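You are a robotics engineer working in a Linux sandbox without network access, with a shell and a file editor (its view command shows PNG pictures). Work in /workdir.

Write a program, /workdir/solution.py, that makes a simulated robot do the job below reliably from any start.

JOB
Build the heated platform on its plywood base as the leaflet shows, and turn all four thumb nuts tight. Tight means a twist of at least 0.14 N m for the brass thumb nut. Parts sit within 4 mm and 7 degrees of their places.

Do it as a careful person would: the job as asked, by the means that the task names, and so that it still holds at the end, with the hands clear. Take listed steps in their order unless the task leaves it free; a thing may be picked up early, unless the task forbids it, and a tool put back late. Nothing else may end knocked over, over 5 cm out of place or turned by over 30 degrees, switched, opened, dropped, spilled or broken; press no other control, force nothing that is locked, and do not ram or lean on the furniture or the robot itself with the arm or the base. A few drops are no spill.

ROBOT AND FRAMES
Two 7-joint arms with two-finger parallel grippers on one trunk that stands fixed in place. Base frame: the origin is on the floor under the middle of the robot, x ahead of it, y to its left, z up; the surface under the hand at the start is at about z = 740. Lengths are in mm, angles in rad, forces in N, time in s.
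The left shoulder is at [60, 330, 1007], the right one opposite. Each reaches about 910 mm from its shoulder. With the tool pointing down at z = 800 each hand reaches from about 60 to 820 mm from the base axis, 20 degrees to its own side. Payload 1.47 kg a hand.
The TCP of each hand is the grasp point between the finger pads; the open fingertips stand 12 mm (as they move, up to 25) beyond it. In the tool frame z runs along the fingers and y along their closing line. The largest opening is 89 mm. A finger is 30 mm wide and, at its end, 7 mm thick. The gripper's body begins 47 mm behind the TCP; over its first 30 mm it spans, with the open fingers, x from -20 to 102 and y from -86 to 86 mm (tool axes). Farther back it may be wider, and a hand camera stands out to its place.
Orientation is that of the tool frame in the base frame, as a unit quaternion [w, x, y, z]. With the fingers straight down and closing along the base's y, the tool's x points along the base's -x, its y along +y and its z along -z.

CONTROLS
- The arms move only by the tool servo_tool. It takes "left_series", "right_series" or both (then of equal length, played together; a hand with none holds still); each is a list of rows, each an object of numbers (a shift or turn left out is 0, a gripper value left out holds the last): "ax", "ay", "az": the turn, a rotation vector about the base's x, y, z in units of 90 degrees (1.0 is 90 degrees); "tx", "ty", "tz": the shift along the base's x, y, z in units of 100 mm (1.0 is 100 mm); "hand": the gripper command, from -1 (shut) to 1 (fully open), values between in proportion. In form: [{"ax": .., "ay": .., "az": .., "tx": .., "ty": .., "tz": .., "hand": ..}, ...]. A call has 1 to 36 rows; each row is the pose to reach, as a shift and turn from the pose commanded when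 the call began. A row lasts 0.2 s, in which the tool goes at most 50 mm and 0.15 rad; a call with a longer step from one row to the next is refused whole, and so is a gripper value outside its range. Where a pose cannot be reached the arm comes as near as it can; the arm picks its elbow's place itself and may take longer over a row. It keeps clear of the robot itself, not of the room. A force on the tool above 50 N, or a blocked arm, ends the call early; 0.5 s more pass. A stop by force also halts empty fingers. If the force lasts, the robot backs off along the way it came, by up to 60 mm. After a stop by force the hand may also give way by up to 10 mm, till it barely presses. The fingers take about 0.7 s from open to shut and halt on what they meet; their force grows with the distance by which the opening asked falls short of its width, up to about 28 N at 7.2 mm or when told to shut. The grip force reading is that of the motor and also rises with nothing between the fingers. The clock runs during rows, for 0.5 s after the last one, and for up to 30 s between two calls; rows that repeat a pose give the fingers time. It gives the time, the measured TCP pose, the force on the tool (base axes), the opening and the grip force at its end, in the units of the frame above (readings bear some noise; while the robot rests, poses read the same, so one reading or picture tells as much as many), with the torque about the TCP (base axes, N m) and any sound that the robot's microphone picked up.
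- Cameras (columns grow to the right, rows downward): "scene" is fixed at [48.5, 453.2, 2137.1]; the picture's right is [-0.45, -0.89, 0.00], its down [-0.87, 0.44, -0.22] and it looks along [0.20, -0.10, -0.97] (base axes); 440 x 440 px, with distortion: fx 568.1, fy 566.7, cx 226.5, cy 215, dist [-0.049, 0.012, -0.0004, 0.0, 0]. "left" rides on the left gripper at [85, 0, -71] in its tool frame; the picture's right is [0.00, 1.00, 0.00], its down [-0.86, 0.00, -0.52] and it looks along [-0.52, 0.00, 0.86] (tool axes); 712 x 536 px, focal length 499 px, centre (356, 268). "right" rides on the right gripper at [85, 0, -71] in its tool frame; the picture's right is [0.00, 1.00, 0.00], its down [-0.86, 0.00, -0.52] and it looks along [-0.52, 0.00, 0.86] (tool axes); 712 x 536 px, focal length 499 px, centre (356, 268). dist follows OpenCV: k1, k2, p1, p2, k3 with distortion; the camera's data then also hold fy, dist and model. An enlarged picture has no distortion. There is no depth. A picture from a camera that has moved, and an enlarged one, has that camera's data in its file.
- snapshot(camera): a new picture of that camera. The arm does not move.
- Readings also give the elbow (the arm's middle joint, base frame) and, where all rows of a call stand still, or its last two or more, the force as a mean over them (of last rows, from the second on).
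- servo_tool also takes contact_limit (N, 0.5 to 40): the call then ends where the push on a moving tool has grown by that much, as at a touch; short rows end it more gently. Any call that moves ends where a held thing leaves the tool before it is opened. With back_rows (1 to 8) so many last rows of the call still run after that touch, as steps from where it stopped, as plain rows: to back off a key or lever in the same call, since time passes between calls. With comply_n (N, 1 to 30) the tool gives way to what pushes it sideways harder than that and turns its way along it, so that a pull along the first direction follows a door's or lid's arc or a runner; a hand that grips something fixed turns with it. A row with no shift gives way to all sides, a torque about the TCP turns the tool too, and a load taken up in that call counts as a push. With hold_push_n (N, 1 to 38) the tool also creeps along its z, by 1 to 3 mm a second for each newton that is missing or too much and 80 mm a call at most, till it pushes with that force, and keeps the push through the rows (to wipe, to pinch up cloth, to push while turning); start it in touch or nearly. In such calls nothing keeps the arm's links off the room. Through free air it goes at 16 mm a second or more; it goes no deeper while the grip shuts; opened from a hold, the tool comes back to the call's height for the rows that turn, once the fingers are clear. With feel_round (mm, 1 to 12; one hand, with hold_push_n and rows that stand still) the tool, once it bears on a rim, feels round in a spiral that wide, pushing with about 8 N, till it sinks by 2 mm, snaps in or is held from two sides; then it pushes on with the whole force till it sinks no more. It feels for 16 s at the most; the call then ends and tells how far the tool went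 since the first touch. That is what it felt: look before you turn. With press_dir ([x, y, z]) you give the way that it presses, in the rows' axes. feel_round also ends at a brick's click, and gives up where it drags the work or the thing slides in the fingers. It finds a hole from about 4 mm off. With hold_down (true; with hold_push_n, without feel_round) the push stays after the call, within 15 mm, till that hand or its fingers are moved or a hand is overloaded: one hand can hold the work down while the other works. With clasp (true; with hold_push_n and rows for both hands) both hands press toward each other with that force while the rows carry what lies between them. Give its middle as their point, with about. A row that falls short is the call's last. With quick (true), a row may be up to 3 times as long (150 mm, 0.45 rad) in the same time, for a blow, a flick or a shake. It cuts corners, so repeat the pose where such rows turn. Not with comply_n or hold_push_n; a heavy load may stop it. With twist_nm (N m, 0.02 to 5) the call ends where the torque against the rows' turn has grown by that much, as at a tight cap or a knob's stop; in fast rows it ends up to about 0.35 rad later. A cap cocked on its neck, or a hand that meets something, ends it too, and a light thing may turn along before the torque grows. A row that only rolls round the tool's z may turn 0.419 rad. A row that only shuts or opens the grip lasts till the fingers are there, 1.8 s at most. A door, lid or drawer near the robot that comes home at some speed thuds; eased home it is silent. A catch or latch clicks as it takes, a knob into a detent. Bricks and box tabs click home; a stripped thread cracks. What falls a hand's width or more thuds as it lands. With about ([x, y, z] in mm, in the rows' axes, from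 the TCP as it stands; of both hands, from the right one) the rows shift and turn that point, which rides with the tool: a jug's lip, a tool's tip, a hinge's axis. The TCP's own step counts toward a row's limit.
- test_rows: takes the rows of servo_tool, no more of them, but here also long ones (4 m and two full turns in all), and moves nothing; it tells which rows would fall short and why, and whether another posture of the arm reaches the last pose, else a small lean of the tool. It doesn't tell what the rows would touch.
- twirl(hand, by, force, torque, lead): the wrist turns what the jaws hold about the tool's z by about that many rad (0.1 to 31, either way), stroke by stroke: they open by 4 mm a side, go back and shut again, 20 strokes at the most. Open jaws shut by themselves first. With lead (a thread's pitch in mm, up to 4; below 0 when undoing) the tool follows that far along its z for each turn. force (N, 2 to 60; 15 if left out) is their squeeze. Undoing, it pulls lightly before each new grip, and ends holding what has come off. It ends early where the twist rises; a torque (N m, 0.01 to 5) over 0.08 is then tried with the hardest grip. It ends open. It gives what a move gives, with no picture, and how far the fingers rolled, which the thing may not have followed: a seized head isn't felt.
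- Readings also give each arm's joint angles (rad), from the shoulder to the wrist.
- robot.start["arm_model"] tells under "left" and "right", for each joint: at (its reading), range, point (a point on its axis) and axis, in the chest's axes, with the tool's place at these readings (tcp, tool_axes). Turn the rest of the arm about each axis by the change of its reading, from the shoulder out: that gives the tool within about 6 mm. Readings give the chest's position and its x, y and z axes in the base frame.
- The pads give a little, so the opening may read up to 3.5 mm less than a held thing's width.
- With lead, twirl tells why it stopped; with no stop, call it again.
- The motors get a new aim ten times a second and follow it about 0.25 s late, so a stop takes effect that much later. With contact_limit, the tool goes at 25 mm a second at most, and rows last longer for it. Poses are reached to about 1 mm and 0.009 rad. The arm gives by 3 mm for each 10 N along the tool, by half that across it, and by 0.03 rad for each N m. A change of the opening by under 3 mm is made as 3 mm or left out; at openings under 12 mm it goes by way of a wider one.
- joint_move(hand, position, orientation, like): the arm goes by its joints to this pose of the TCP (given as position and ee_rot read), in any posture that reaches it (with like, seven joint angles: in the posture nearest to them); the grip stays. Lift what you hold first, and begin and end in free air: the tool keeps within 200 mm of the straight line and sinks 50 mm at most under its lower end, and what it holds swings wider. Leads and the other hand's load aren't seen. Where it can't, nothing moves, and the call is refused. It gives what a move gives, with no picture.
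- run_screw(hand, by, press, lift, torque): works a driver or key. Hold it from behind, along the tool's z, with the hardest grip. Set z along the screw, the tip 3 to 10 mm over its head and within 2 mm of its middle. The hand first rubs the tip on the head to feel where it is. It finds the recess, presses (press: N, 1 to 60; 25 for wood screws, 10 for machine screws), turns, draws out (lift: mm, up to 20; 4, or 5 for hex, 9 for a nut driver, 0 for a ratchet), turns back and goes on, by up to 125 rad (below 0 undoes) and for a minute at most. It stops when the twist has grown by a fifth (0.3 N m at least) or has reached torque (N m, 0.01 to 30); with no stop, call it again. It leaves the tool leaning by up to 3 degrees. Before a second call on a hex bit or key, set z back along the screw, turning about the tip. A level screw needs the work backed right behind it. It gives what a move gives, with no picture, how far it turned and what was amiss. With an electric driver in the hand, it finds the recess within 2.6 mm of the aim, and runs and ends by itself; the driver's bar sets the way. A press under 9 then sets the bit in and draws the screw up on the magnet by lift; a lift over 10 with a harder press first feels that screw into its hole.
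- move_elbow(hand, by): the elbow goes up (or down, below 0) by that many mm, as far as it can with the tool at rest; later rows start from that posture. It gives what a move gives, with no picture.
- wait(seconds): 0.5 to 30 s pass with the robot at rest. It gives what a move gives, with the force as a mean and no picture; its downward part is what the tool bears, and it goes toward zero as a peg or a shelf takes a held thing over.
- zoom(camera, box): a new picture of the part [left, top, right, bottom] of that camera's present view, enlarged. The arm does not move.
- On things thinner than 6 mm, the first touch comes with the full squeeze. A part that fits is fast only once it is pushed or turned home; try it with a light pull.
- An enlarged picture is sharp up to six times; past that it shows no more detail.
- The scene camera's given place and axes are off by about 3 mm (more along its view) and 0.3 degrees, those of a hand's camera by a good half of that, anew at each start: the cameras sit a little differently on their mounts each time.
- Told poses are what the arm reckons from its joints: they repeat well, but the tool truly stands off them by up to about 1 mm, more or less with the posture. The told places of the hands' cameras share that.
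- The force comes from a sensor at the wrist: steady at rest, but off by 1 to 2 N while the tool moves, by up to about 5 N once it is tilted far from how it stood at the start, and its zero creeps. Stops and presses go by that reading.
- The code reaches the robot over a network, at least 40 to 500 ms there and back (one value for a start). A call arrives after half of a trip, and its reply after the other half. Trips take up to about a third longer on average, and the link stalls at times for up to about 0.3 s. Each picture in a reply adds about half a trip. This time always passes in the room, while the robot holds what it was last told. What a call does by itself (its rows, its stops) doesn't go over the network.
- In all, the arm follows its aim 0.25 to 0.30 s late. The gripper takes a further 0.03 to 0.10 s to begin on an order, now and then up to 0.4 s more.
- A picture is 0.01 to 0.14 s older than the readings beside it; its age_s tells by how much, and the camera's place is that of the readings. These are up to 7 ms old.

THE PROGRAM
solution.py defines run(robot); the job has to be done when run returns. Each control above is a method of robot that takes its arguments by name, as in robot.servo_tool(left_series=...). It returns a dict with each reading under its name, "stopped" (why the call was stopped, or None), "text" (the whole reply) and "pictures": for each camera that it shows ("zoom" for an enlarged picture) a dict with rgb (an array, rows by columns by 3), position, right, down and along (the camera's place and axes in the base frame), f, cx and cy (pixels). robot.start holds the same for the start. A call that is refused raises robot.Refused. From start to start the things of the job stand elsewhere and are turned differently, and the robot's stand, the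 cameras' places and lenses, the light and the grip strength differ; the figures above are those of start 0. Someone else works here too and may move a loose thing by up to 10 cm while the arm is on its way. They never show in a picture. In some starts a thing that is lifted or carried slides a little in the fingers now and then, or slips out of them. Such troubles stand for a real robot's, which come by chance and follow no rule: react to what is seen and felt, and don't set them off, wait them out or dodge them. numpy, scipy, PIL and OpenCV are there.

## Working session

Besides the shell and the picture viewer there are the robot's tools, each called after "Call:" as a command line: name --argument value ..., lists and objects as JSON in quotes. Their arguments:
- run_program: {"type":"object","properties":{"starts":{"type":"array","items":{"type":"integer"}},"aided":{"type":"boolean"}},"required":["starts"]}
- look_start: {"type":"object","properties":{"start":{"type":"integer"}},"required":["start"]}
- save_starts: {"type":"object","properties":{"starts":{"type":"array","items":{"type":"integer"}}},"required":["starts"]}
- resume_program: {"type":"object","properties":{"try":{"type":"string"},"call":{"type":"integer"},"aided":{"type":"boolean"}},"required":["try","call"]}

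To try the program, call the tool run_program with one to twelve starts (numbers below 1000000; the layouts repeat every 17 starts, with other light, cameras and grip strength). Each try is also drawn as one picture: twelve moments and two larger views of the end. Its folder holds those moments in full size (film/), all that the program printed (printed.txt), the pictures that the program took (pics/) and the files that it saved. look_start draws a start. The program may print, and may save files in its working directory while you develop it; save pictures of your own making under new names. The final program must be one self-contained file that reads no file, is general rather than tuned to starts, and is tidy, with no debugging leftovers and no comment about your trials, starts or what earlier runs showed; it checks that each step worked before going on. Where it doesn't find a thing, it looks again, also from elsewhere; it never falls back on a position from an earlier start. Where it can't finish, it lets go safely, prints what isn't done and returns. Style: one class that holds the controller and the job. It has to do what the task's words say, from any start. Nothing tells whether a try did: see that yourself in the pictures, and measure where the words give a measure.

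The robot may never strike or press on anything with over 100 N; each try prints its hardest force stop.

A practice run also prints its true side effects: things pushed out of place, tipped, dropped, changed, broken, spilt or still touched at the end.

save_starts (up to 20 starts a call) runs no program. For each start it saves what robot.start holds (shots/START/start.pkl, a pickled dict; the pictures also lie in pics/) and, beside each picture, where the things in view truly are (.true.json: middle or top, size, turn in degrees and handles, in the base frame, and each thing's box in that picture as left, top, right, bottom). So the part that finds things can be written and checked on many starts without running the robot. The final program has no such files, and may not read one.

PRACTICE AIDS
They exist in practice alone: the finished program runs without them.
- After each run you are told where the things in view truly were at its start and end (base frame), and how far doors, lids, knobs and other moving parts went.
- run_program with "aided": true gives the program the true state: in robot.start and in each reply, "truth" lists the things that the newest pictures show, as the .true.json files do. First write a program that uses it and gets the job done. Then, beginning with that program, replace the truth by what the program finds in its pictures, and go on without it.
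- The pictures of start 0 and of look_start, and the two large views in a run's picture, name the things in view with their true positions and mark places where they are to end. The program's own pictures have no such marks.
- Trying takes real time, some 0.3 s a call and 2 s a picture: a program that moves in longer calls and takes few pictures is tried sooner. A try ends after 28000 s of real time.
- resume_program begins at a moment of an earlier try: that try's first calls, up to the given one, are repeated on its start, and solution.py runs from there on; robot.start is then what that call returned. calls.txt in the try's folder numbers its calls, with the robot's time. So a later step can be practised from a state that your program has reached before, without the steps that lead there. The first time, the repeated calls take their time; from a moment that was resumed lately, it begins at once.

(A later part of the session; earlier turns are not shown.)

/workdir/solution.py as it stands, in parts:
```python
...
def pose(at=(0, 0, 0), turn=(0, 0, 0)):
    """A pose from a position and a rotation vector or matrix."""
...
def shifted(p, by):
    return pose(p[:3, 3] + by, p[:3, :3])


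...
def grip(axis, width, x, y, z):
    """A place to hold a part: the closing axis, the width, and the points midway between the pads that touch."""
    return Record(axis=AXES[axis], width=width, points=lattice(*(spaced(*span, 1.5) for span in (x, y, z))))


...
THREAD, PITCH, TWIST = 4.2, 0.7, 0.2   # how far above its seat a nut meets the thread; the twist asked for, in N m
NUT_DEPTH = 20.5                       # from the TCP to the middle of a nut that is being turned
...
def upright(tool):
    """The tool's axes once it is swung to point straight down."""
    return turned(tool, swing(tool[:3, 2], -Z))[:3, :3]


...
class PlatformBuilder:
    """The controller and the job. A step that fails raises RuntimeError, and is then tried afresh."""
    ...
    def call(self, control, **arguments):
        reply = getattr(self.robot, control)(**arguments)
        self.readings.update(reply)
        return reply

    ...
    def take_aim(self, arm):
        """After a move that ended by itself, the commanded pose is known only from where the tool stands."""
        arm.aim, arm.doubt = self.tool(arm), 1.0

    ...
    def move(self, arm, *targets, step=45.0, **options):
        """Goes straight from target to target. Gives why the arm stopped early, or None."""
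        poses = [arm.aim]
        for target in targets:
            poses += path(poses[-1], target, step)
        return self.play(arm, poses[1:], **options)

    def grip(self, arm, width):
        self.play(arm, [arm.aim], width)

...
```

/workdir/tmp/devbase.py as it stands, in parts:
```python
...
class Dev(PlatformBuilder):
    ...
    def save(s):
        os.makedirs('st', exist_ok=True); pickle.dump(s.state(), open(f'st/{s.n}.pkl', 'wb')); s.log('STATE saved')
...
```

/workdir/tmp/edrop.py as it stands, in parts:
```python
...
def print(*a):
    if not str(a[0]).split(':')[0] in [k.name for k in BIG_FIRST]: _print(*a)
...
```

Call:
run_program --starts '[210,212,214,218,220,216,217,215]'

```text
start 210: the program ran to its end; ended at 1204 s after 397 calls; force stops 0; side effects: none; picture: runs/025_start210/film.png
truly, at the start (base frame, mm): platform wall middle [631.0, 452.0, 767.0], turned -90.0 degrees; clamp bar middle [385.0, 252.0, 755.0], turned -90.0 degrees; idler roller middle [508.0, 355.0, 769.0], turned -90.0 degrees; platform wall middle [631.0, -72.0, 767.0], turned -90.0 degrees; clamp bar middle [387.0, 102.0, 755.0], turned -78.0 degrees; geared roller middle [513.0, 25.0, 769.0], turned -90.0 degrees; nylon spacer middle [402.0, 383.0, 761.0], turned -105.0 degrees; bearing block middle [567.0, 398.0, 761.0], turned 127.0 degrees; nylon spacer middle [402.0, 578.0, 761.0], turned 66.0 degrees; bearing block middle [513.0, 425.0, 761.0], turned -82.0 degrees; nylon spacer middle [444.0, 574.0, 761.0], turned 29.0 degrees; bearing block middle [493.0, 605.0, 746.0], turned 174.0 degrees; nylon spacer middle [389.0, 485.0, 761.0], turned -90.0 degrees; bearing block middle [427.0, 495.0, 761.0], turned 64.0 degrees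; platform heater middle [539.0, 500.0, 768.0], turned -90.0 degrees; roller motor middle [574.0, -147.0, 765.0], turned -134.0 degrees
truly, at the end (base frame, mm): platform wall middle [584.0, 203.0, 767.0], turned -90.0 degrees; clamp bar middle [568.0, 203.0, 788.0], turned -90.0 degrees; idler roller middle [523.0, 275.0, 779.0], turned -90.0 degrees; platform wall middle [460.0, 204.0, 767.0], turned -90.0 degrees; clamp bar middle [476.0, 203.0, 788.0], turned -90.0 degrees; geared roller middle [527.0, 131.0, 779.0], turned -90.0 degrees; nylon spacer middle [568.0, 249.0, 771.0], turned -145.0 degrees; bearing block middle [585.0, 275.0, 776.0], turned 90.0 degrees; bearing block middle [584.0, 131.0, 776.0], turned -90.0 degrees; nylon spacer middle [476.0, 250.0, 771.0], turned 1.0 degrees; bearing block middle [460.0, 131.0, 776.0], turned 90.0 degrees; nylon spacer middle [568.0, 157.0, 771.0], turned -132.0 degrees; bearing block middle [461.0, 276.0, 776.0], turned 90.0 degrees; platform heater middle [523.0, 203.0, 790.0], turned -90.0 degrees; roller motor middle [567.0, 102.0, 775.0], turned -90.0 degrees; brass thumb nut middle [476.0, 157.0, 800.0], turned 153.0 degrees
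The platform is built.

start 212: the program ran to its end; ended at 1271 s after 392 calls; force stops 0; side effects: none; picture: runs/025_start212/film.png
truly, at the start (base frame, mm): platform wall middle [631.0, 452.0, 767.0], turned -90.0 degrees; clamp bar middle [402.0, 304.0, 755.0], turned 63.0 degrees; idler roller middle [508.0, 355.0, 769.0], turned -90.0 degrees; platform wall middle [631.0, -72.0, 767.0], turned -90.0 degrees; clamp bar middle [381.0, 94.0, 755.0], turned 35.0 degrees; geared roller middle [514.0, 25.0, 769.0], turned -90.0 degrees; nylon spacer middle [435.0, 563.0, 761.0], turned -177.0 degrees; bearing block middle [572.0, 389.0, 761.0], turned -179.0 degrees; nylon spacer middle [474.0, 575.0, 761.0], turned -45.0 degrees; bearing block middle [488.0, 410.0, 761.0], turned -154.0 degrees; nylon spacer middle [403.0, 568.0, 761.0], turned 171.0 degrees; bearing block middle [453.0, 425.0, 761.0], turned -96.0 degrees; nylon spacer middle [409.0, 488.0, 761.0], turned 28.0 degrees; bearing block middle [450.0, 527.0, 761.0], turned -105.0 degrees; platform heater middle [539.0, 500.0, 768.0], turned -90.0 degrees; roller motor middle [547.0, -96.0, 765.0], turned -64.0 degrees
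truly, at the end (base frame, mm): platform wall middle [584.0, 204.0, 767.0], turned -90.0 degrees; clamp bar middle [569.0, 204.0, 788.0], turned 90.0 degrees; idler roller middle [523.0, 276.0, 779.0], turned -90.0 degrees; platform wall middle [460.0, 204.0, 767.0], turned -90.0 degrees; clamp bar middle [477.0, 203.0, 788.0], turned 90.0 degrees; geared roller middle [526.0, 132.0, 779.0], turned -90.0 degrees; nylon spacer middle [568.0, 158.0, 771.0], turned 80.0 degrees; bearing block middle [585.0, 276.0, 776.0], turned 90.0 degrees; nylon spacer middle [477.0, 250.0, 771.0], turned -118.0 degrees; bearing block middle [583.0, 132.0, 776.0], turned 90.0 degrees; bearing block middle [460.0, 276.0, 776.0], turned -90.0 degrees; nylon spacer middle [569.0, 250.0, 771.0], turned 13.0 degrees; bearing block middle [460.0, 132.0, 776.0], turned -90.0 degrees; platform heater middle [523.0, 204.0, 790.0], turned -90.0 degrees; roller motor middle [567.0, 103.0, 775.0], turned -91.0 degrees; brass thumb nut middle [568.0, 158.0, 800.0], turned 87.0 degrees
The platform is built.

start 214: the program ran to its end; ended at 1191 s after 397 calls; force stops 0; side effects: none; picture: runs/025_start214/film.png
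truly, at the start (base frame, mm): platform wall middle [631.0, 602.0, 767.0], turned -90.0 degrees; clamp bar middle [373.0, 447.0, 755.0], turned -51.0 degrees; idler roller middle [508.0, 505.0, 769.0], turned -90.0 degrees; platform wall middle [631.0, 78.0, 767.0], turned -90.0 degrees; clamp bar middle [369.0, 220.0, 755.0], turned -85.0 degrees; geared roller middle [513.0, 175.0, 769.0], turned -90.0 degrees; nylon spacer middle [441.0, 685.0, 761.0], turned -90.0 degrees; bearing block middle [588.0, 541.0, 761.0], turned 127.0 degrees; nylon spacer middle [428.0, 635.0, 761.0], turned 111.0 degrees; bearing block middle [394.0, 541.0, 761.0], turned -20.0 degrees; nylon spacer middle [389.0, 685.0, 761.0], turned -90.0 degrees; bearing block middle [468.0, 565.0, 761.0], turned -179.0 degrees; nylon spacer middle [460.0, 636.0, 761.0], turned 179.0 degrees; bearing block middle [403.0, 579.0, 761.0], turned -67.0 degrees; platform heater middle [539.0, 650.0, 768.0], turned -90.0 degrees; roller motor middle [383.0, 52.0, 765.0], turned 108.0 degrees
truly, at the end (base frame, mm): platform wall middle [584.0, 354.0, 767.0], turned -90.0 degrees; clamp bar middle [568.0, 354.0, 788.0], turned -90.0 degrees; idler roller middle [523.0, 426.0, 779.0], turned -90.0 degrees; platform wall middle [460.0, 354.0, 767.0], turned -90.0 degrees; clamp bar middle [477.0, 355.0, 788.0], turned -90.0 degrees; geared roller middle [528.0, 281.0, 779.0], turned -90.0 degrees; nylon spacer middle [477.0, 400.0, 771.0], turned -134.0 degrees; bearing block middle [585.0, 426.0, 776.0], turned 90.0 degrees; nylon spacer middle [568.0, 308.0, 771.0], turned 34.0 degrees; bearing block middle [461.0, 426.0, 776.0], turned -90.0 degrees; bearing block middle [584.0, 282.0, 776.0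], turned 90.0 degrees; nylon spacer middle [569.0, 399.0, 771.0], turned 136.0 degrees; bearing block middle [460.0, 282.0, 776.0], turned -90.0 degrees; platform heater middle [523.0, 354.0, 790.0], turned -90.0 degrees; roller motor middle [568.0, 253.0, 775.0], turned -90.0 degrees; brass thumb nut middle [568.0, 400.0, 800.0], turned -30.0 degrees
The platform is built.

start 218: the program ran to its end; ended at 1303 s after 390 calls; force stops 0; side effects: none; picture: runs/025_start218/film.png
truly, at the start (base frame, mm): platform wall middle [681.0, 602.0, 767.0], turned -90.0 degrees; clamp bar middle [432.0, 437.0, 755.0], turned 66.0 degrees; idler roller middle [558.0, 505.0, 769.0], turned -90.0 degrees; platform wall middle [681.0, 78.0, 767.0], turned -90.0 degrees; clamp bar middle [418.0, 205.0, 755.0], turned -170.0 degrees; geared roller middle [564.0, 175.0, 769.0], turned -90.0 degrees; nylon spacer middle [450.0, 744.0, 747.0], turned -18.0 degrees; bearing block middle [717.0, 532.0, 751.0], turned 98.0 degrees; nylon spacer middle [505.0, 612.0, 761.0], turned -66.0 degrees; bearing block middle [558.0, 553.0, 761.0], turned 174.0 degrees; nylon spacer middle [476.0, 540.0, 761.0], turned -166.0 degrees; bearing block middle [439.0, 630.0, 761.0], turned -16.0 degrees; nylon spacer middle [488.0, 680.0, 761.0], turned 62.0 degrees; bearing block middle [443.0, 575.0, 761.0], turned 0.0 degrees; platform heater middle [589.0, 650.0, 768.0], turned -90.0 degrees; roller motor middle [418.0, -43.0, 765.0], turned 145.0 degrees
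truly, at the end (base frame, mm): platform wall middle [634.0, 354.0, 767.0], turned -90.0 degrees; clamp bar middle [619.0, 353.0, 788.0], turned 90.0 degrees; idler roller middle [573.0, 425.0, 779.0], turned -90.0 degrees; platform wall middle [510.0, 353.0, 767.0], turned -90.0 degrees; clamp bar middle [527.0, 354.0, 788.0], turned -90.0 degrees; geared roller middle [578.0, 281.0, 779.0], turned -90.0 degrees; bearing block middle [635.0, 426.0, 776.0], turned 90.0 degrees; nylon spacer middle [619.0, 307.0, 771.0], turned -119.0 degrees; bearing block middle [634.0, 281.0, 776.0], turned 90.0 degrees; nylon spacer middle [619.0, 399.0, 771.0], turned -164.0 degrees; bearing block middle [510.0, 281.0, 776.0], turned -90.0 degrees; nylon spacer middle [527.0, 399.0, 771.0], turned 3.0 degrees; bearing block middle [510.0, 425.0, 776.0], turned -90.0 degrees; platform heater middle [573.0, 353.0, 790.0], turned -90.0 degrees; roller motor middle [617.0, 252.0, 775.0], turned -90.0 degrees; brass thumb nut middle [526.0, 307.0, 800.0], turned 164.0 degrees
The platform is built.

start 220: the program ran to its end; ended at 1403 s after 442 calls; force stops 0; side effects: none; picture: runs/025_start220/film.png
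truly, at the start (base frame, mm): platform wall middle [631.0, 602.0, 767.0], turned -90.0 degrees; clamp bar middle [377.0, 457.0, 755.0], turned -120.0 degrees; idler roller middle [508.0, 505.0, 769.0], turned -90.0 degrees; platform wall middle [631.0, 78.0, 767.0], turned -90.0 degrees; clamp bar middle [385.0, 264.0, 755.0], turned -90.0 degrees; geared roller middle [513.0, 175.0, 769.0], turned -90.0 degrees; nylon spacer middle [400.0, 729.0, 761.0], turned -108.0 degrees; bearing block middle [667.0, 557.0, 751.0], turned -136.0 degrees; nylon spacer middle [503.0, 575.0, 761.0], turned 120.0 degrees; bearing block middle [402.0, 543.0, 761.0], turned -113.0 degrees; nylon spacer middle [466.0, 662.0, 761.0], turned -98.0 degrees; bearing block middle [453.0, 575.0, 761.0], turned -96.0 degrees; nylon spacer middle [421.0, 668.0, 761.0], turned -34.0 degrees; bearing block middle [432.0, 627.0, 761.0], turned 124.0 degrees; platform heater middle [539.0, 650.0, 768.0], turned -90.0 degrees; roller motor middle [392.0, 16.0, 765.0], turned -116.0 degrees
truly, at the end (base frame, mm): platform wall middle [584.0, 353.0, 767.0], turned -90.0 degrees; clamp bar middle [476.0, 353.0, 788.0], turned -90.0 degrees; idler roller middle [523.0, 425.0, 779.0], turned -90.0 degrees; platform wall middle [460.0, 353.0, 767.0], turned -90.0 degrees; clamp bar middle [568.0, 353.0, 788.0], turned -90.0 degrees; geared roller middle [528.0, 281.0, 779.0], turned -90.0 degrees; nylon spacer middle [476.0, 307.0, 771.0], turned -128.0 degrees; bearing block middle [584.0, 425.0, 776.0], turned -90.0 degrees; nylon spacer middle [568.0, 398.0, 771.0], turned 99.0 degrees; bearing block middle [584.0, 281.0, 776.0], turned -90.0 degrees; nylon spacer middle [568.0, 307.0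, 771.0], turned -130.0 degrees; bearing block middle [460.0, 425.0, 776.0], turned -90.0 degrees; nylon spacer middle [477.0, 398.0, 771.0], turned -61.0 degrees; bearing block middle [460.0, 281.0, 776.0], turned 90.0 degrees; platform heater middle [523.0, 353.0, 790.0], turned -90.0 degrees; roller motor middle [567.0, 251.0, 775.0], turned -90.0 degrees
spacer: it is not where it was
motor: it slipped out of the fingers
thumb nut: it slipped out of the fingers
thumb nut: it slipped out of the fingers
The platform is built.

start 216: the program ran to its end; ended at 1237 s after 380 calls; force stops 0; side effects: none; picture: runs/025_start216/film.png
truly, at the start (base frame, mm): platform wall middle [531.0, 552.0, 767.0], turned -90.0 degrees; clamp bar middle [270.0, 440.0, 755.0], turned 50.0 degrees; idler roller middle [408.0, 455.0, 769.0], turned -90.0 degrees; platform wall middle [531.0, 28.0, 767.0], turned -90.0 degrees; clamp bar middle [285.0, 214.0, 755.0], turned -90.0 degrees; geared roller middle [413.0, 125.0, 769.0], turned -90.0 degrees; nylon spacer middle [327.0, 635.0, 761.0], turned -14.0 degrees; bearing block middle [473.0, 525.0, 761.0], turned -90.0 degrees; nylon spacer middle [364.0, 671.0, 761.0], turned 49.0 degrees; bearing block middle [441.0, 493.0, 761.0], turned -147.0 degrees; nylon spacer middle [289.0, 635.0, 761.0], turned -90.0 degrees; bearing block middle [363.0, 515.0, 761.0], turned -1.0 degrees; nylon spacer middle [332.0, 582.0, 761.0], turned -128.0 degrees; bearing block middle [321.0, 542.0, 761.0], turned 35.0 degrees; platform heater middle [439.0, 600.0, 768.0], turned -90.0 degrees; roller motor middle [360.0, -108.0, 764.0], turned 25.0 degrees
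truly, at the end (base frame, mm): platform wall middle [484.0, 302.0, 767.0], turned -90.0 degrees; clamp bar middle [377.0, 302.0, 788.0], turned 90.0 degrees; idler roller middle [422.0, 374.0, 779.0], turned -90.0 degrees; platform wall middle [360.0, 302.0, 767.0], turned -90.0 degrees; clamp bar middle [469.0, 303.0, 788.0], turned -90.0 degrees; geared roller middle [428.0, 230.0, 779.0], turned -90.0 degrees; nylon spacer middle [468.0, 257.0, 771.0], turned -107.0 degrees; bearing block middle [485.0, 230.0, 776.0], turned -90.0 degrees; nylon spacer middle [376.0, 257.0, 771.0], turned -3.0 degrees; bearing block middle [484.0, 374.0, 776.0], turned -90.0 degrees; nylon spacer middle [377.0, 348.0, 771.0], turned 176.0 degrees; bearing block middle [360.0, 374.0, 776.0], turned -90.0 degrees; nylon spacer middle [468.0, 349.0, 771.0], turned 154.0 degrees; bearing block middle [359.0, 231.0, 776.0], turned -90.0 degrees; platform heater middle [423.0, 302.0, 790.0], turned -90.0 degrees; roller motor middle [468.0, 202.0, 775.0], turned -90.0 degrees
The platform is built.

start 217: the program ran to its end; ended at 1264 s after 421 calls; force stops 0; side effects: none; picture: runs/025_start217/film.png
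truly, at the start (base frame, mm): platform wall middle [731.0, 502.0, 767.0], turned -90.0 degrees; clamp bar middle [507.0, 359.0, 755.0], turned -67.0 degrees; idler roller middle [608.0, 405.0, 769.0], turned -90.0 degrees; platform wall middle [731.0, -22.0, 767.0], turned -90.0 degrees; clamp bar middle [475.0, 129.0, 755.0], turned -87.0 degrees; geared roller middle [614.0, 75.0, 769.0], turned -90.0 degrees; nylon spacer middle [533.0, 472.0, 761.0], turned -40.0 degrees; bearing block middle [770.0, 430.0, 746.0], turned -130.0 degrees; nylon spacer middle [542.0, 625.0, 761.0], turned -144.0 degrees; bearing block middle [527.0, 510.0, 761.0], turned -173.0 degrees; nylon spacer middle [489.0, 585.0, 761.0], turned -90.0 degrees; bearing block middle [613.0, 439.0, 761.0], turned -46.0 degrees; nylon spacer middle [489.0, 535.0, 761.0], turned -90.0 degrees; bearing block middle [544.0, 552.0, 761.0], turned -121.0 degrees; platform heater middle [639.0, 550.0, 768.0], turned -90.0 degrees; roller motor middle [621.0, -115.0, 765.0], turned 25.0 degrees
truly, at the end (base frame, mm): platform wall middle [684.0, 252.0, 767.0], turned -90.0 degrees; clamp bar middle [669.0, 252.0, 788.0], turned -90.0 degrees; idler roller middle [622.0, 324.0, 779.0], turned -90.0 degrees; platform wall middle [560.0, 252.0, 767.0], turned -90.0 degrees; clamp bar middle [576.0, 252.0, 788.0], turned -90.0 degrees; geared roller middle [628.0, 180.0, 779.0], turned -90.0 degrees; nylon spacer middle [668.0, 299.0, 771.0], turned -38.0 degrees; bearing block middle [560.0, 180.0, 776.0], turned -90.0 degrees; bearing block middle [684.0, 180.0, 776.0], turned 90.0 degrees; nylon spacer middle [577.0, 299.0, 771.0], turned -93.0 degrees; bearing block middle [684.0, 324.0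, 776.0], turned -90.0 degrees; nylon spacer middle [668.0, 206.0, 771.0], turned -99.0 degrees; bearing block middle [560.0, 324.0, 776.0], turned -90.0 degrees; platform heater middle [622.0, 252.0, 790.0], turned -90.0 degrees; roller motor middle [668.0, 151.0, 775.0], turned -90.0 degrees; brass thumb nut middle [576.0, 298.0, 800.0], turned -135.0 degrees
bearing block: it is not where it was
The platform is built.

start 215: the program ran to its end; ended at 1235 s after 386 calls; force stops 0; side effects: none; picture: runs/025_start215/film.png
truly, at the start (base frame, mm): platform wall middle [731.0, 602.0, 767.0], turned -90.0 degrees; clamp bar middle [645.0, 493.0, 755.0], turned 158.0 degrees; idler roller middle [608.0, 505.0, 769.0], turned -90.0 degrees; platform wall middle [731.0, 78.0, 767.0], turned -90.0 degrees; clamp bar middle [485.0, 264.0, 755.0], turned -90.0 degrees; geared roller middle [614.0, 175.0, 769.0], turned -90.0 degrees; nylon spacer middle [637.0, 560.0, 761.0], turned -99.0 degrees; bearing block middle [673.0, 575.0, 761.0], turned -90.0 degrees; nylon spacer middle [540.0, 657.0, 761.0], turned -124.0 degrees; bearing block middle [568.0, 724.0, 761.0], turned 126.0 degrees; nylon spacer middle [496.0, 623.0, 761.0], turned -34.0 degrees; bearing block middle [514.0, 583.0, 761.0], turned 174.0 degrees; nylon spacer middle [511.0, 716.0, 761.0], turned -94.0 degrees; bearing block middle [582.0, 541.0, 761.0], turned -17.0 degrees; platform heater middle [639.0, 650.0, 768.0], turned -90.0 degrees; roller motor middle [509.0, -13.0, 765.0], turned -175.0 degrees
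truly, at the end (base frame, mm): platform wall middle [684.0, 352.0, 767.0], turned -90.0 degrees; clamp bar middle [668.0, 353.0, 788.0], turned 90.0 degrees; idler roller middle [623.0, 424.0, 779.0], turned -90.0 degrees; platform wall middle [560.0, 352.0, 767.0], turned -90.0 degrees; clamp bar middle [575.0, 352.0, 788.0], turned -90.0 degrees; geared roller middle [629.0, 280.0, 779.0], turned -90.0 degrees; nylon spacer middle [668.0, 398.0, 771.0], turned -114.0 degrees; bearing block middle [684.0, 425.0, 776.0], turned -90.0 degrees; nylon spacer middle [576.0, 398.0, 771.0], turned -128.0 degrees; bearing block middle [560.0, 280.0, 776.0], turned 90.0 degrees; nylon spacer middle [669.0, 307.0, 771.0], turned -33.0 degrees; bearing block middle [560.0, 424.0, 776.0], turned 90.0 degrees; bearing block middle [685.0, 280.0, 776.0], turned -90.0 degrees; platform heater middle [623.0, 352.0, 790.0], turned -90.0 degrees; roller motor middle [668.0, 251.0, 775.0], turned -90.0 degrees; brass thumb nut middle [576.0, 307.0, 800.0], turned -122.0 degrees
thumb nut: it slipped out of the fingers
The platform is built.
```

```bash
cd /workdir/tmp; OMP_NUM_THREADS=1 timeout 500 python3 t50.py 025_start210 522 203 025_start212 522 204 025_start214 522 354 025_start218 572 353 025_start220 522 353 025_start216 422 302 025_start217 622 252 025_start215 622 352
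python3 - <<'EOF'
from PIL import Image, ImageDraw
import glob
runs=['024_start206','024_start209','024_start211']+['025_start%d'%s for s in (210,212,214,218,220,216,217,215)]+['024_start205']
W=400
im=Image.new('RGB',(4*W,3*W))
for k,r in enumerate(runs):
    f=sorted(glob.glob(f'/workdir/runs/{r}/film/*.png'))[-1]
    a=Image.open(f).convert('RGB'); 
    if k==0: print(a.size)
    a=a.resize((W,W),Image.LANCZOS); ImageDraw.Draw(a).text((4,4),r,fill=(255,255,0))
    im.paste(a,(k%4*W,k//4*W))
im.save('ends_025.png')
EOF
```

```text
025_start210 nut height over the tight position, mm: {0: [-0.3, -0.1, -0.2], 1: [0.0], 2: [-0.4], 3: [-0.6, -0.4, -0.2, 0.1, -0.1, -0.2]}
025_start212 nut height over the tight position, mm: {0: [0.0, 0.3, 0.1], 1: [0.1], 2: [-0.1], 3: [-0.2, 0.3, -0.3, 0.5, 0.4]}
025_start214 nut height over the tight position, mm: {0: [0.2, 0.3], 1: [-0.4, -0.1, 0.2], 2: [-0.2], 3: [0.6, 0.4, 0.3]}
025_start218 nut height over the tight position, mm: {0: [0.7, 0.9], 1: [0.1, -0.5, 0.4], 2: [0.5], 3: [0.5, 0.4, 0.1]}
025_start220 nut height over the tight position, mm: {0: [0.0, 0.2], 1: [-0.6, 0.1, -0.0], 2: [-0.0], 3: [0.1, 0.1, 0.0]}
025_start216 nut height over the tight position, mm: {0: [-0.2, -0.1], 1: [0.4, 0.4, 2.0], 2: [0.2], 3: [2.3, 1.1, 0.5]}
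025_start217 nut height over the tight position, mm: {0: [0.9, -0.4, -0.0], 1: [0.6, 0.5, -0.6], 2: [0.3], 3: [-0.5, 0.3, -0.1]}
025_start215 nut height over the tight position, mm: {0: [-0.9, -0.2], 1: [0.3, 0.3, -0.5], 2: [0.0], 3: [-0.6, -0.3, -0.3]}
(640, 400)
```

View /workdir/tmp/ends_025.png

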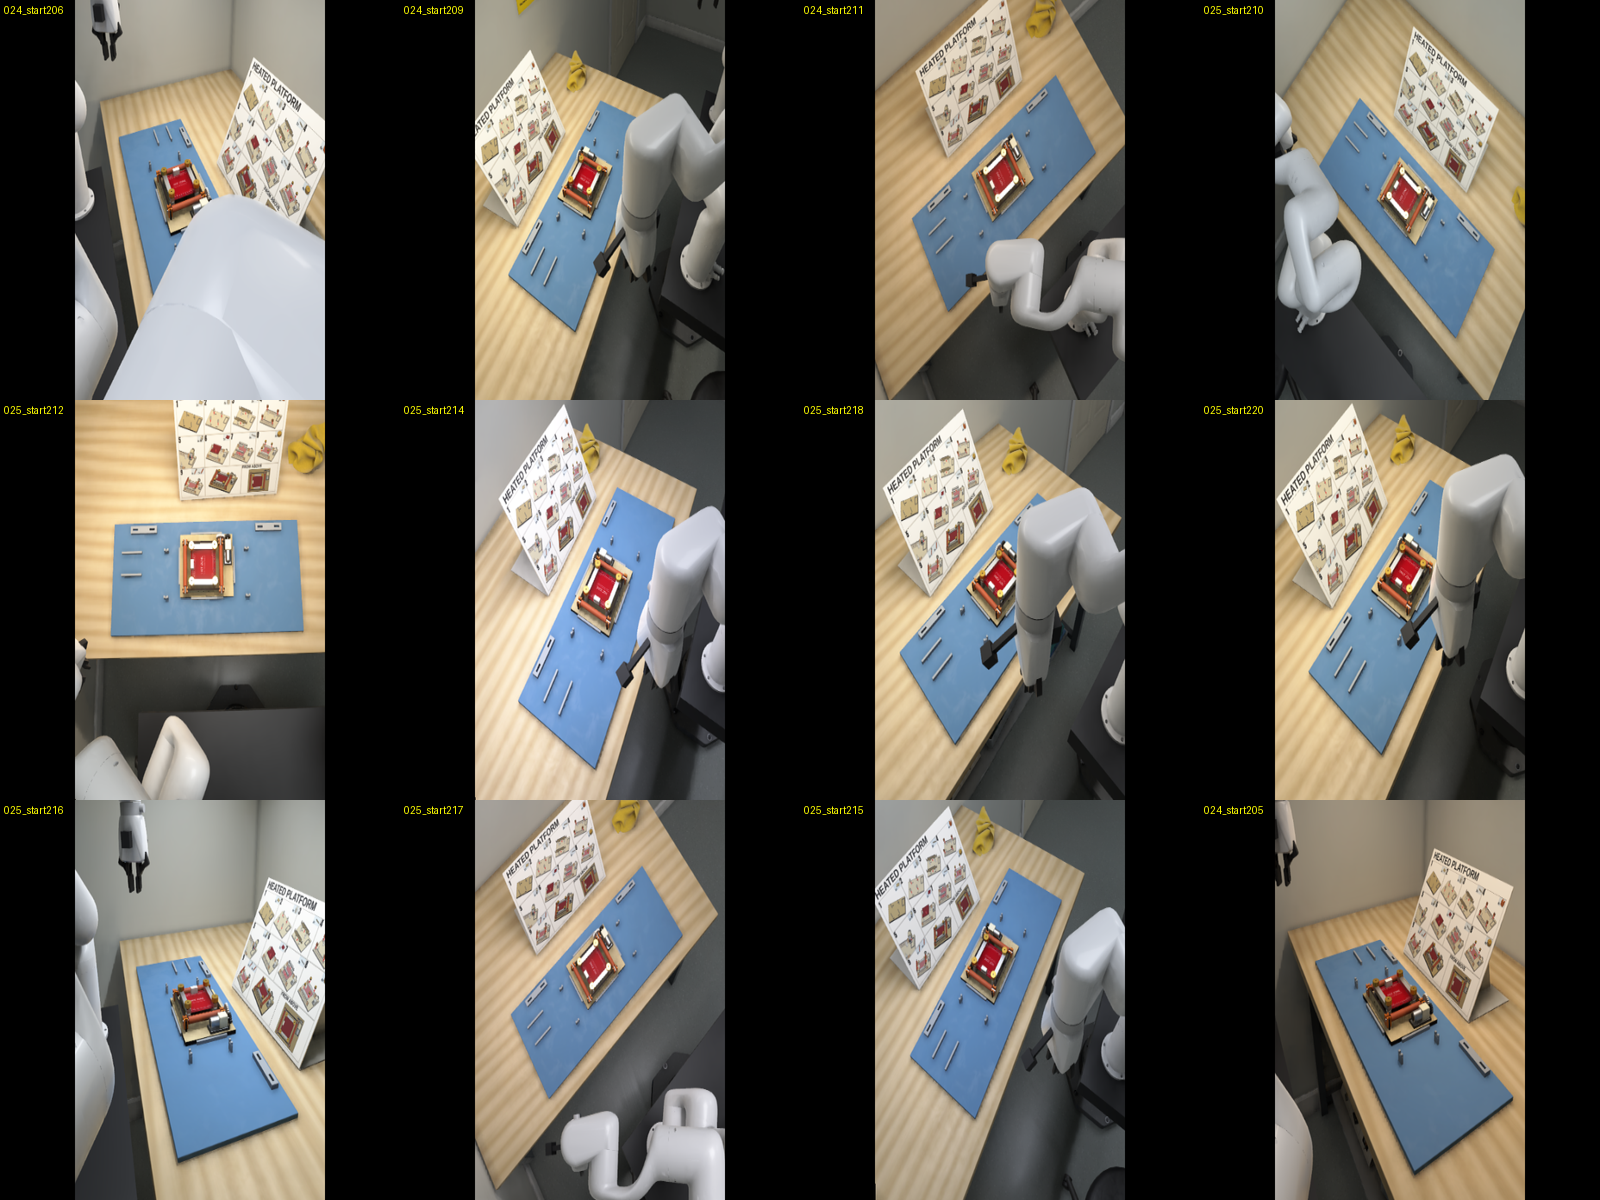

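```bash
cd /workdir; grep -B1 twirl runs/025_start216/calls.txt | grep -v '^--' | awk '{printf "%s %s %s; ", $1,$2,$4}'; echo; ls runs/025_start216/pics/*.png | tail -22 | xargs -n1 basename | tr '\n' ' '
cd tmp; python3 - <<'EOF'
from PIL import Image, ImageDraw
import glob
ps=sorted(glob.glob('/workdir/runs/025_start216/pics/*_left.png')+glob.glob('/workdir/runs/025_start216/pics/*_right.png'))[-8:]
ps=[ps[i] for i in (2,3,6,7)]
im=Image.new('RGB',(1424,1072))
for k,p in enumerate(ps):
    a=Image.open(p).convert('RGB'); ImageDraw.Draw(a).text((4,4),p[-13:],fill=(255,255,0)); im.paste(a,(k%2*712,k//2*536))
im.save('n216.png')
EOF
```

```text
261 466.1 servo_tool; 262 506.5 twirl; 263 507.4 servo_tool; 264 555.7 twirl; 265 556.5 servo_tool; 266 611.5 twirl; 288 641.2 servo_tool; 289 689.2 twirl; 290 690.0 servo_tool; 291 746.1 twirl; 292 747.0 servo_tool; 293 793.0 twirl; 315 826.7 servo_tool; 316 876.4 twirl; 317 877.2 servo_tool; 318 926.5 twirl; 319 927.4 servo_tool; 320 982.9 twirl; 342 1016.7 servo_tool; 343 1066.7 twirl; 344 1067.5 servo_tool; 345 1115.7 twirl; 346 1116.6 servo_tool; 347 1179.0 twirl; 
346_zoom.png 349_zoom.png 351_left.png 352_zoom.png 366_zoom.png 371_left.png 372_zoom.png 375_left.png 376_zoom.png 379_zoom.png 381_left.png 382_zoom.png 395_zoom.png 400_left.png 402_left.png 405_left.png 408_zoom.png 410_zoom.png 415_left.png 417_left.png 420_left.png 423_zoom.png 
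```

View /workdir/tmp/n216.png

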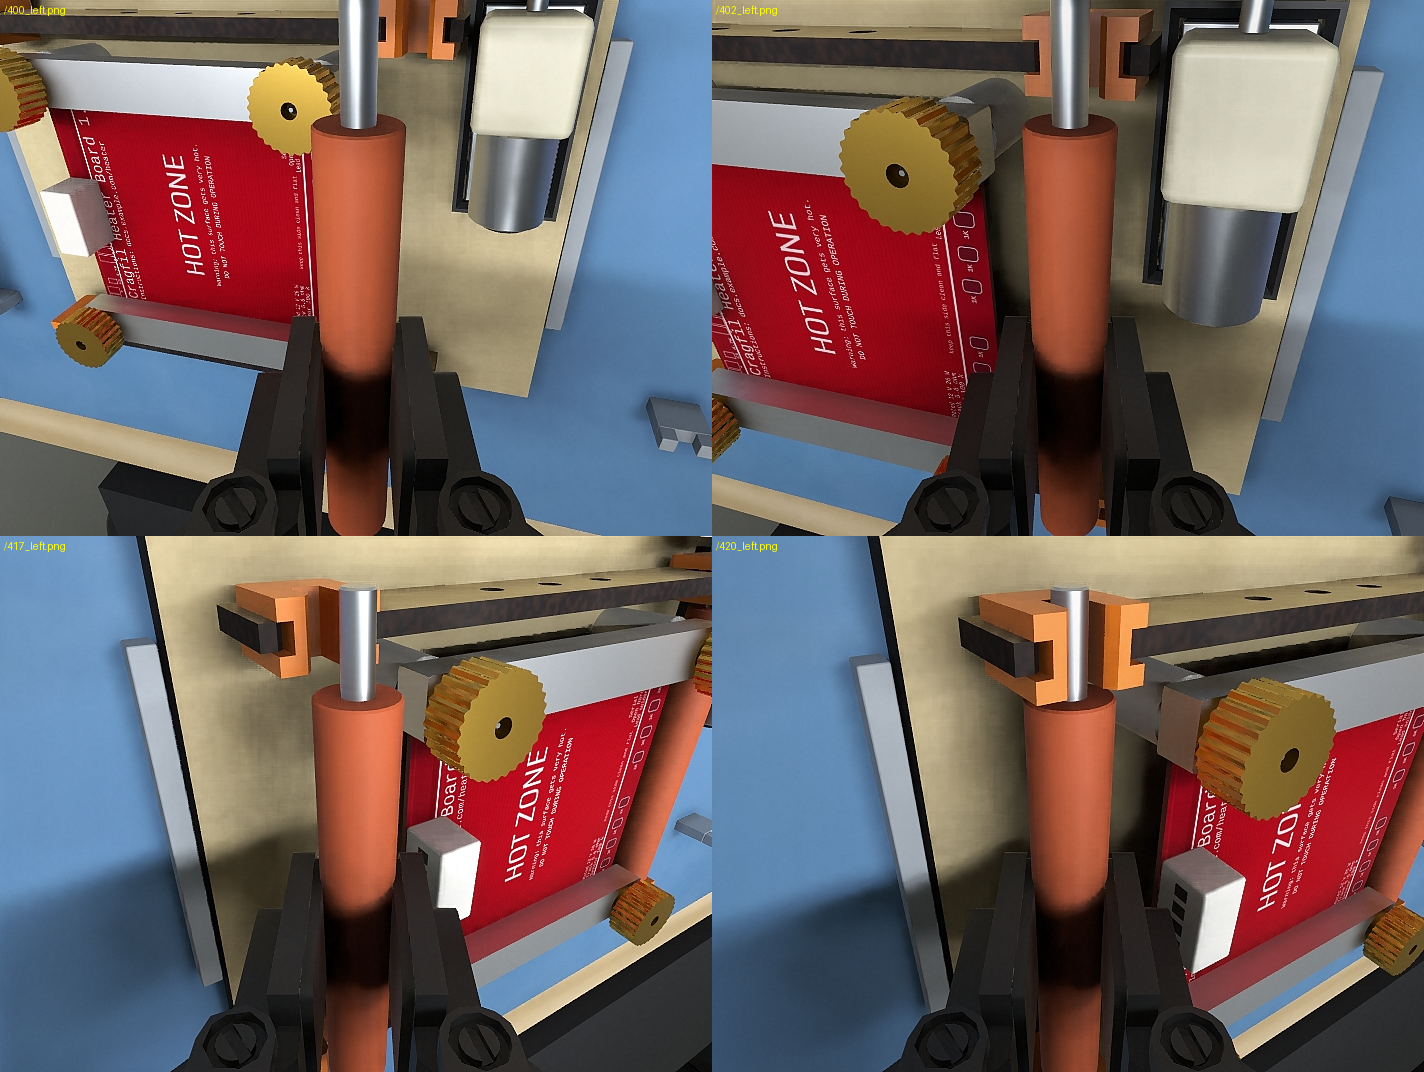

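```bash
cd /workdir; cat tmp/devbase.py | head -120; ls tmp/*.py | tr '\n' ' '; ls shots | head -3
```

```text
import pickle, time, os, traceback, base64, zlib
np.set_printoptions(precision=2, suppress=True, linewidth=200)
FINGER = {0: [186.6, 710.2, 1004.6, 390.3, 30.7, 1064.0], 1: [329.7, 488.7, 1029.3, 385.2, 70.7, 1053.4], 2: [406.4, 495.5, 1086.9, 390.9, 27.1, 1049.6], 3: [405.0, 482.4, 1043.5, 496.7, 22.1, 1043.9], 4: [186.5, 710.3, 1097.0, 461.7, 30.3, 1014.0], 5: [359.0, 531.2, 1096.0, 454.9, 85.6, 1003.8], 6: [419.4, 484.6, 1035.3, 455.5, 81.3, 1027.5], 7: [186.6, 710.1, 988.1, 387.5, 52.1, 1077.4], 8: [401.1, 500.7, 1095.9, 456.9, 76.6, 1028.3], 9: [353.6, 473.7, 1096.1, 390.8, 25.1, 1096.4], 10: [397.5, 532.3, 1086.8, 387.9, 54.6, 1092.1], 11: [358.4, 532.1, 1096.0, 390.3, 35.2, 1091.9], 12: [412.4, 472.6, 1095.8, 462.2, 14.5, 1004.6], 13: [359.5, 400.0, 1084.2, 460.6, 41.1, 1026.6], 14: [397.6, 502.3, 1054.5, 461.9, 27.5, 1082.7], 15: [347.5, 539.4, 1022.2, 459.5, 56.5, 1033.5], 16: [378.9, 508.9, 1070.5, 458.3, 64.3, 1015.5]}
KINDS = dict(S=SPACER, W=WALL, B=BLOCK, M=MOTOR, H=HEATER, C=BAR, N=NUT, G=GEARED, I=IDLER)
def u8(rgb): return np.clip(rgb[..., ::-1] + 0.5, 0, 255).astype(np.uint8).copy()
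def kidx(k): return [i for i, x in enumerate(BIG_FIRST) if x is k][0]
def fp(p): return f"{p[:3, 3]} r{np.degrees(Rotation.from_matrix(p[:3, :3]).as_rotvec())}"
def dp(a, b): return f"d{(b - a)[:3, 3]} r{np.degrees(turn_between(a, b))}"
_fit = fit
FITS = []
def fit(views, shape, *a, **k):
    r = _fit(views, shape, *a, **k); FITS.append((shape, r[1])); return r
class Dev(PlatformBuilder):
    tries = 4
    def __init__(s, robot, state=None):
        s.n = 0; s.t0 = time.time(); s.f = open('log.txt', 'w'); s.views = []; s.truth = None; s.depth = 0
        super().__init__(robot)
        s.layout = min(FINGER, key=lambda k: norm(np.array(FINGER[k]) - np.r_[robot.start['left_position'], robot.start['right_position']]))
        if state: s.load(state)
    def log(s, *a, out=False):
        t = f"[{s.n} {s.readings['time_s']:.0f}s] " + ' '.join(map(str, a)); s.f.write(t + '\n'); s.f.flush()
        if out: print(t)
    def call(s, control, **k):
        t = s.readings['time_s']
        try: r = super().call(control, **k)
        except s.robot.Refused as e:
            s.log('   REFUSED', control, e, out=True); raise
        s.n += 1
        if r.get('truth'): s.truth = r['truth']
        if control in ('snapshot', 'zoom'): return r
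        side = k.get('hand') or ('left' if 'left_series' in k else 'right')
        rows = k.get(side + '_series')
        o = {a: b for a, b in k.items() if not a.endswith('series') and a != 'hand'}
        d = f"{len(rows)}r {np.array([rows[-1].get(a, 0) * 100 for a in ('tx', 'ty', 'tz')])} h{rows[-1].get('hand', 9):.2f}" if rows else control
        s.log('    ', side[0], d, o or '', f"{r['time_s'] - t:.1f}s ->", np.array(r[side + '_position']), 'F', np.array(r[side + '_force']), 'T', np.array(r[side + '_wrist_torque']), 'o', r[side + '_opening'], r[side + '_finger_force'], (r['stopped'] or '')[:60])
        extra = [l for l in r['text'].split('\n') if l and not l.startswith(('left_', 'right_', 'chest', 'time_s', 'truth'))]
        if any('reach' in l or 'short' in l for l in extra): s.log('       SHORT', r[side + '_joint angles'], ' | '.join(extra)[:400], out=True)
        elif control != 'servo_tool' or 'hold_push_n' in k or any('sound' in l or 'hear' in l for l in extra): s.log('       TEXT', ' | '.join(extra)[:600])
        return r
    def look(s, arm, points=None):
        v = super().look(arm, points); v.n = s.n; s.views.append(v); s.views = s.views[-4:]
        os.makedirs('v', exist_ok=True)
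        cv2.imwrite(f'v/{s.n}.png', u8(v.rgb))
        pickle.dump(dict(camera=v.camera, f=v.f, centre=v.centre, tool=v.tool, opening=s.opening(arm), side=arm.side, truth=s.truth, state=s.state()), open(f'v/{s.n}.pkl', 'wb'))
        return v
    def draw(s, since, items):
        for v in s.views:
            if v.n > since:
                im = u8(v.rgb)
                for sh, T in items:
                    for p in edges_in(v, sh, T, [(a, b, 0) for a, b in items if a is not sh])[1]: cv2.circle(im, (int(p[0] * 8), int(p[1] * 8)), 7, (0, 255, 0), -1, cv2.LINE_AA, 3)
                cv2.imwrite(f'v/{v.n}.jpg', im)
    def state(s):
        ti = lambda t: None if t is None else next((i for i, x in enumerate(s.things) if x is t), None)
        return dict(n=s.n, layout=getattr(s, 'layout', 0), mat=s.mat, base=s.base, leaflet=s.leaflet, last_seen=dict(s.last_seen), hunt_due=s.hunt_due, things=[{**vars(t), 'kind': kidx(t.kind)} for t in s.things],
                    stands=[([i for i, k in enumerate(BIG_FIRST) if k.stand is sh][0], T) for sh, T in s.stands], ghosts=[(kidx(k), T) for k, T in s.ghosts],
                    arms=[{**{k: v for k, v in vars(a).items() if k not in ('chain', 'held')}, 'chain': vars(a.chain), 'held': ti(a.held)} for a in s.arms])
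    def load(s, d):
        s.n, s.layout, s.mat, s.base, s.leaflet, s.last_seen = (d[k] for k in ('n', 'layout', 'mat', 'base', 'leaflet', 'last_seen'))
        s.hunt_due = d.get('hunt_due', False); s.last_seen = s.last_seen if isinstance(s.last_seen, dict) else {}
        s.things = [Record(**{'drifts': 0, 'moves': 0, 'sunk': 0, **t, 'kind': BIG_FIRST[t['kind']]}) for t in d['things']]
        s.stands = [(BIG_FIRST[i].stand, T) for i, T in d['stands']]; s.ghosts = [(BIG_FIRST[i], T) for i, T in d['ghosts']]
        for a, e in zip(s.arms, d['arms']):
            vars(a).update({**e, 'chain': Record(**e['chain']), 'held': None if e['held'] is None else s.things[e['held']]})
    def save(s):
        os.makedirs('st', exist_ok=True); pickle.dump(s.state(), open(f'st/{s.n}.pkl', 'wb')); s.log('STATE saved')
    def true_of(s, kind, where):
        if not s.truth: return ''
        ts = s.truth['things'] if isinstance(s.truth, dict) else s.truth
        c = apply(where, kind.middle); ts = [t for t in ts if 'centre' in t]
        t = min(ts, key=lambda t: norm(np.array(t['centre']) - c), default=None)
        return f"truth {t['name']} {np.array(t['centre']) - c} yaw {t.get('yaw')} tilt {t.get('tilt')}" if t and norm(np.array(t['centre']) - c) < 15 else 'no truth'
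    def inspect(s, arm, thing):
        n, b = s.n, thing.pose; FITS.clear()
        try: super().inspect(arm, thing)
        finally:
            s.draw(n, [(thing.kind.shape, thing.pose)]); s.log('  inspect', thing.kind.name, fp(thing.pose), dp(b, thing.pose), np.array([f[1] for f in FITS]), s.true_of(thing.kind, thing.pose))
    def measure(s, arm, with_base):
        n, h, b, kind = s.n, arm.hold, s.base, arm.held.kind; FITS.clear()
        try: return super().measure(arm, with_base)
        finally:
            w = s.views[-1].tool @ arm.hold
            s.draw(n, [(kind.shape, w)] + [(BASE, s.base)] * with_base); s.log('  measure hold', dp(h, arm.hold), 'base', dp(b, s.base), np.array([f[1] for f in FITS]), 'in base', fp(inv(s.base) @ w), s.true_of(kind, w))
    def choose(s, kind, seat):
        t = time.process_time(); thing, g, direct = r = super().choose(kind, seat)
        if g is None: s.log('PUSH', kind.name, fp(thing.pose), out=True); return r
        s.log(' choose', kind.name, thing.pose[:3, 3], 'direct' if direct else 'RELAY', g.arm.side, f'cost {g.cost:.1f} w {g.width} open {g.openings} tool', fp(g.tool), 'tilts', [round(np.degrees(np.arccos(min(1, -(p @ g.tool)[2, 2])))) for p in (g.pose, g.goal)], f'{time.process_time() - t:.1f}cpu')
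        return r
    def fits(s, kind, where, seat):
        r = super().fits(kind, where, seat)
        if gap(where, s.base @ seat)[0] < 30: s.log('  fits', r, dp(aligned(kind, where, s.base @ seat), where))
        return r
    def lower(s, arm, tool, force):
        r = super().lower(arm, tool, force); s.log('  lower left', round(r, 2), dp(tool, s.tool(arm))); return r
    def advance(s, kind, seat):
        s.left -= 1
        if s.left < 0: raise KeyboardInterrupt
        try: return super().advance(kind, seat)
        except s.troubles as e:
            s.log('TROUBLE', kind.name, e, '' if isinstance(e, RuntimeError) else traceback.format_exc(), out='slipped' not in str(e) or not s.quiet)
            if s.quiet and 'nowhere' in str(e): s.left = 0
            raise
    def install(s, kind, seat):
        s.left = s.tries; s.to_drop = s.drops; t = s.readings['time_s']
        try: r = super().install(kind, seat)
        except KeyboardInterrupt: r = False
        s.log('INSTALL', kind.name, seat[:3, 3], r, f"{s.readings['time_s'] - t:.0f}s real {time.time() - s.t0:.0f}", out=not r); s.save(); return r
    def survey(s):
        super().survey(); s.log('survey missing', [k.name for k in BIG_FIRST if s.missing(k)], 'base', fp(s.base), f'real {time.time() - s.t0:.0f}', out=True); s.save()
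    def some(s, text):
        "text like S0 S1 W0 H0:-22"
        for w in text.split():
            kind = KINDS[w[0]]; seat = np.array([x for k, x in STEPS if k is kind][0][int(w[1])], float)
            if ':' in w: seat[2] += float(w.split(':')[1])
            s.install(kind, pose(seat))
    def review(s, arm, thing, seat):
        n = s.n; FITS.clear(); super().review(arm, thing, seat)
        s.draw(n, [(thing.kind.shape, thing.pose)]); s.log('  review', np.array([f[1] for f in FITS]), 'in base', (inv(s.base) @ thing.pose)[:3, 3], s.true_of(thing.kind, thing.pose))
tmp/_all.py tmp/base.py tmp/cal.py tmp/cal2.py tmp/devbase.py tmp/e1.py tmp/e2.py tmp/e3.py tmp/e4.py tmp/e5.py tmp/e6.py tmp/e7.py tmp/e8.py tmp/ed.py tmp/edrop.py tmp/efull.py tmp/ehand.py tmp/equick.py tmp/fing.py tmp/lib.py tmp/mont.py tmp/p1.py tmp/p2.py tmp/pm.py tmp/pm2.py tmp/prof.py tmp/show.py tmp/solution_024.py tmp/t.py tmp/t10.py tmp/t11.py tmp/t12.py tmp/t13.py tmp/t14.py tmp/t15.py tmp/t16.py tmp/t17.py tmp/t18.py tmp/t19.py tmp/t2.py tmp/t20.py tmp/t21.py tmp/t22.py tmp/t23.py tmp/t24.py tmp/t3.py tmp/t30.py tmp/t31.py tmp/t32.py tmp/t33.py tmp/t34.py tmp/t4.py tmp/t40.py tmp/t41.py tmp/t42.py tmp/t43.py tmp/t44.py tmp/t45.py tmp/t46.py tmp/t47.py tmp/t48.py tmp/t49.py tmp/t5.py tmp/t50.py tmp/t51.py tmp/t52.py tmp/t53.py tmp/t54.py tmp/t55.py tmp/t6.py tmp/t7.py tmp/t8.py tmp/t9.py 0
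1
10
```

```bash
cd /workdir; cmp solution.py tmp/solution_024.py && cat src/[a-y]_*.py > solution.py && cat >> solution.py <<'EOF'


def run(robot):
    b = PlatformBuilder.__new__(PlatformBuilder)
    b.robot, b.readings = robot, dict(robot.start)
    b.call("wait", seconds=0.5)
    arm = Record(side="left", held=None)
    b.take_aim(arm)
    for x, y in ((468.4, 348.6), (376.6, 348.3), (376.4, 256.7), (468.3, 256.7)):
        above = pose((x, y, 800.6 + NUT_DEPTH + 50), upright(arm.aim))
        b.move(arm, above, width=32)
        r = b.call("snapshot", camera="left")
        t = r.get("truth") or []
        t = t["things"] if isinstance(t, dict) else t
        print([(q["name"], q.get("centre")) for q in t if "nut" in q["name"]])
        print(b.move(arm, shifted(above, -50 * Z), step=5, contact_limit=7))
        r = b.call("twirl", hand="left", by=3.0, torque=0.14, lead=PITCH)
        print((x, y), r["stopped"], r["fingers rolled"])
        b.take_aim(arm)
        b.grip(arm, 32)
        b.move(arm, shifted(arm.aim, 50 * Z), step=14)
EOF
python3 -m py_compile solution.py; tail -1 runs/025_start216/calls.txt
```

```text
380 1236.5 s servo_tool
```

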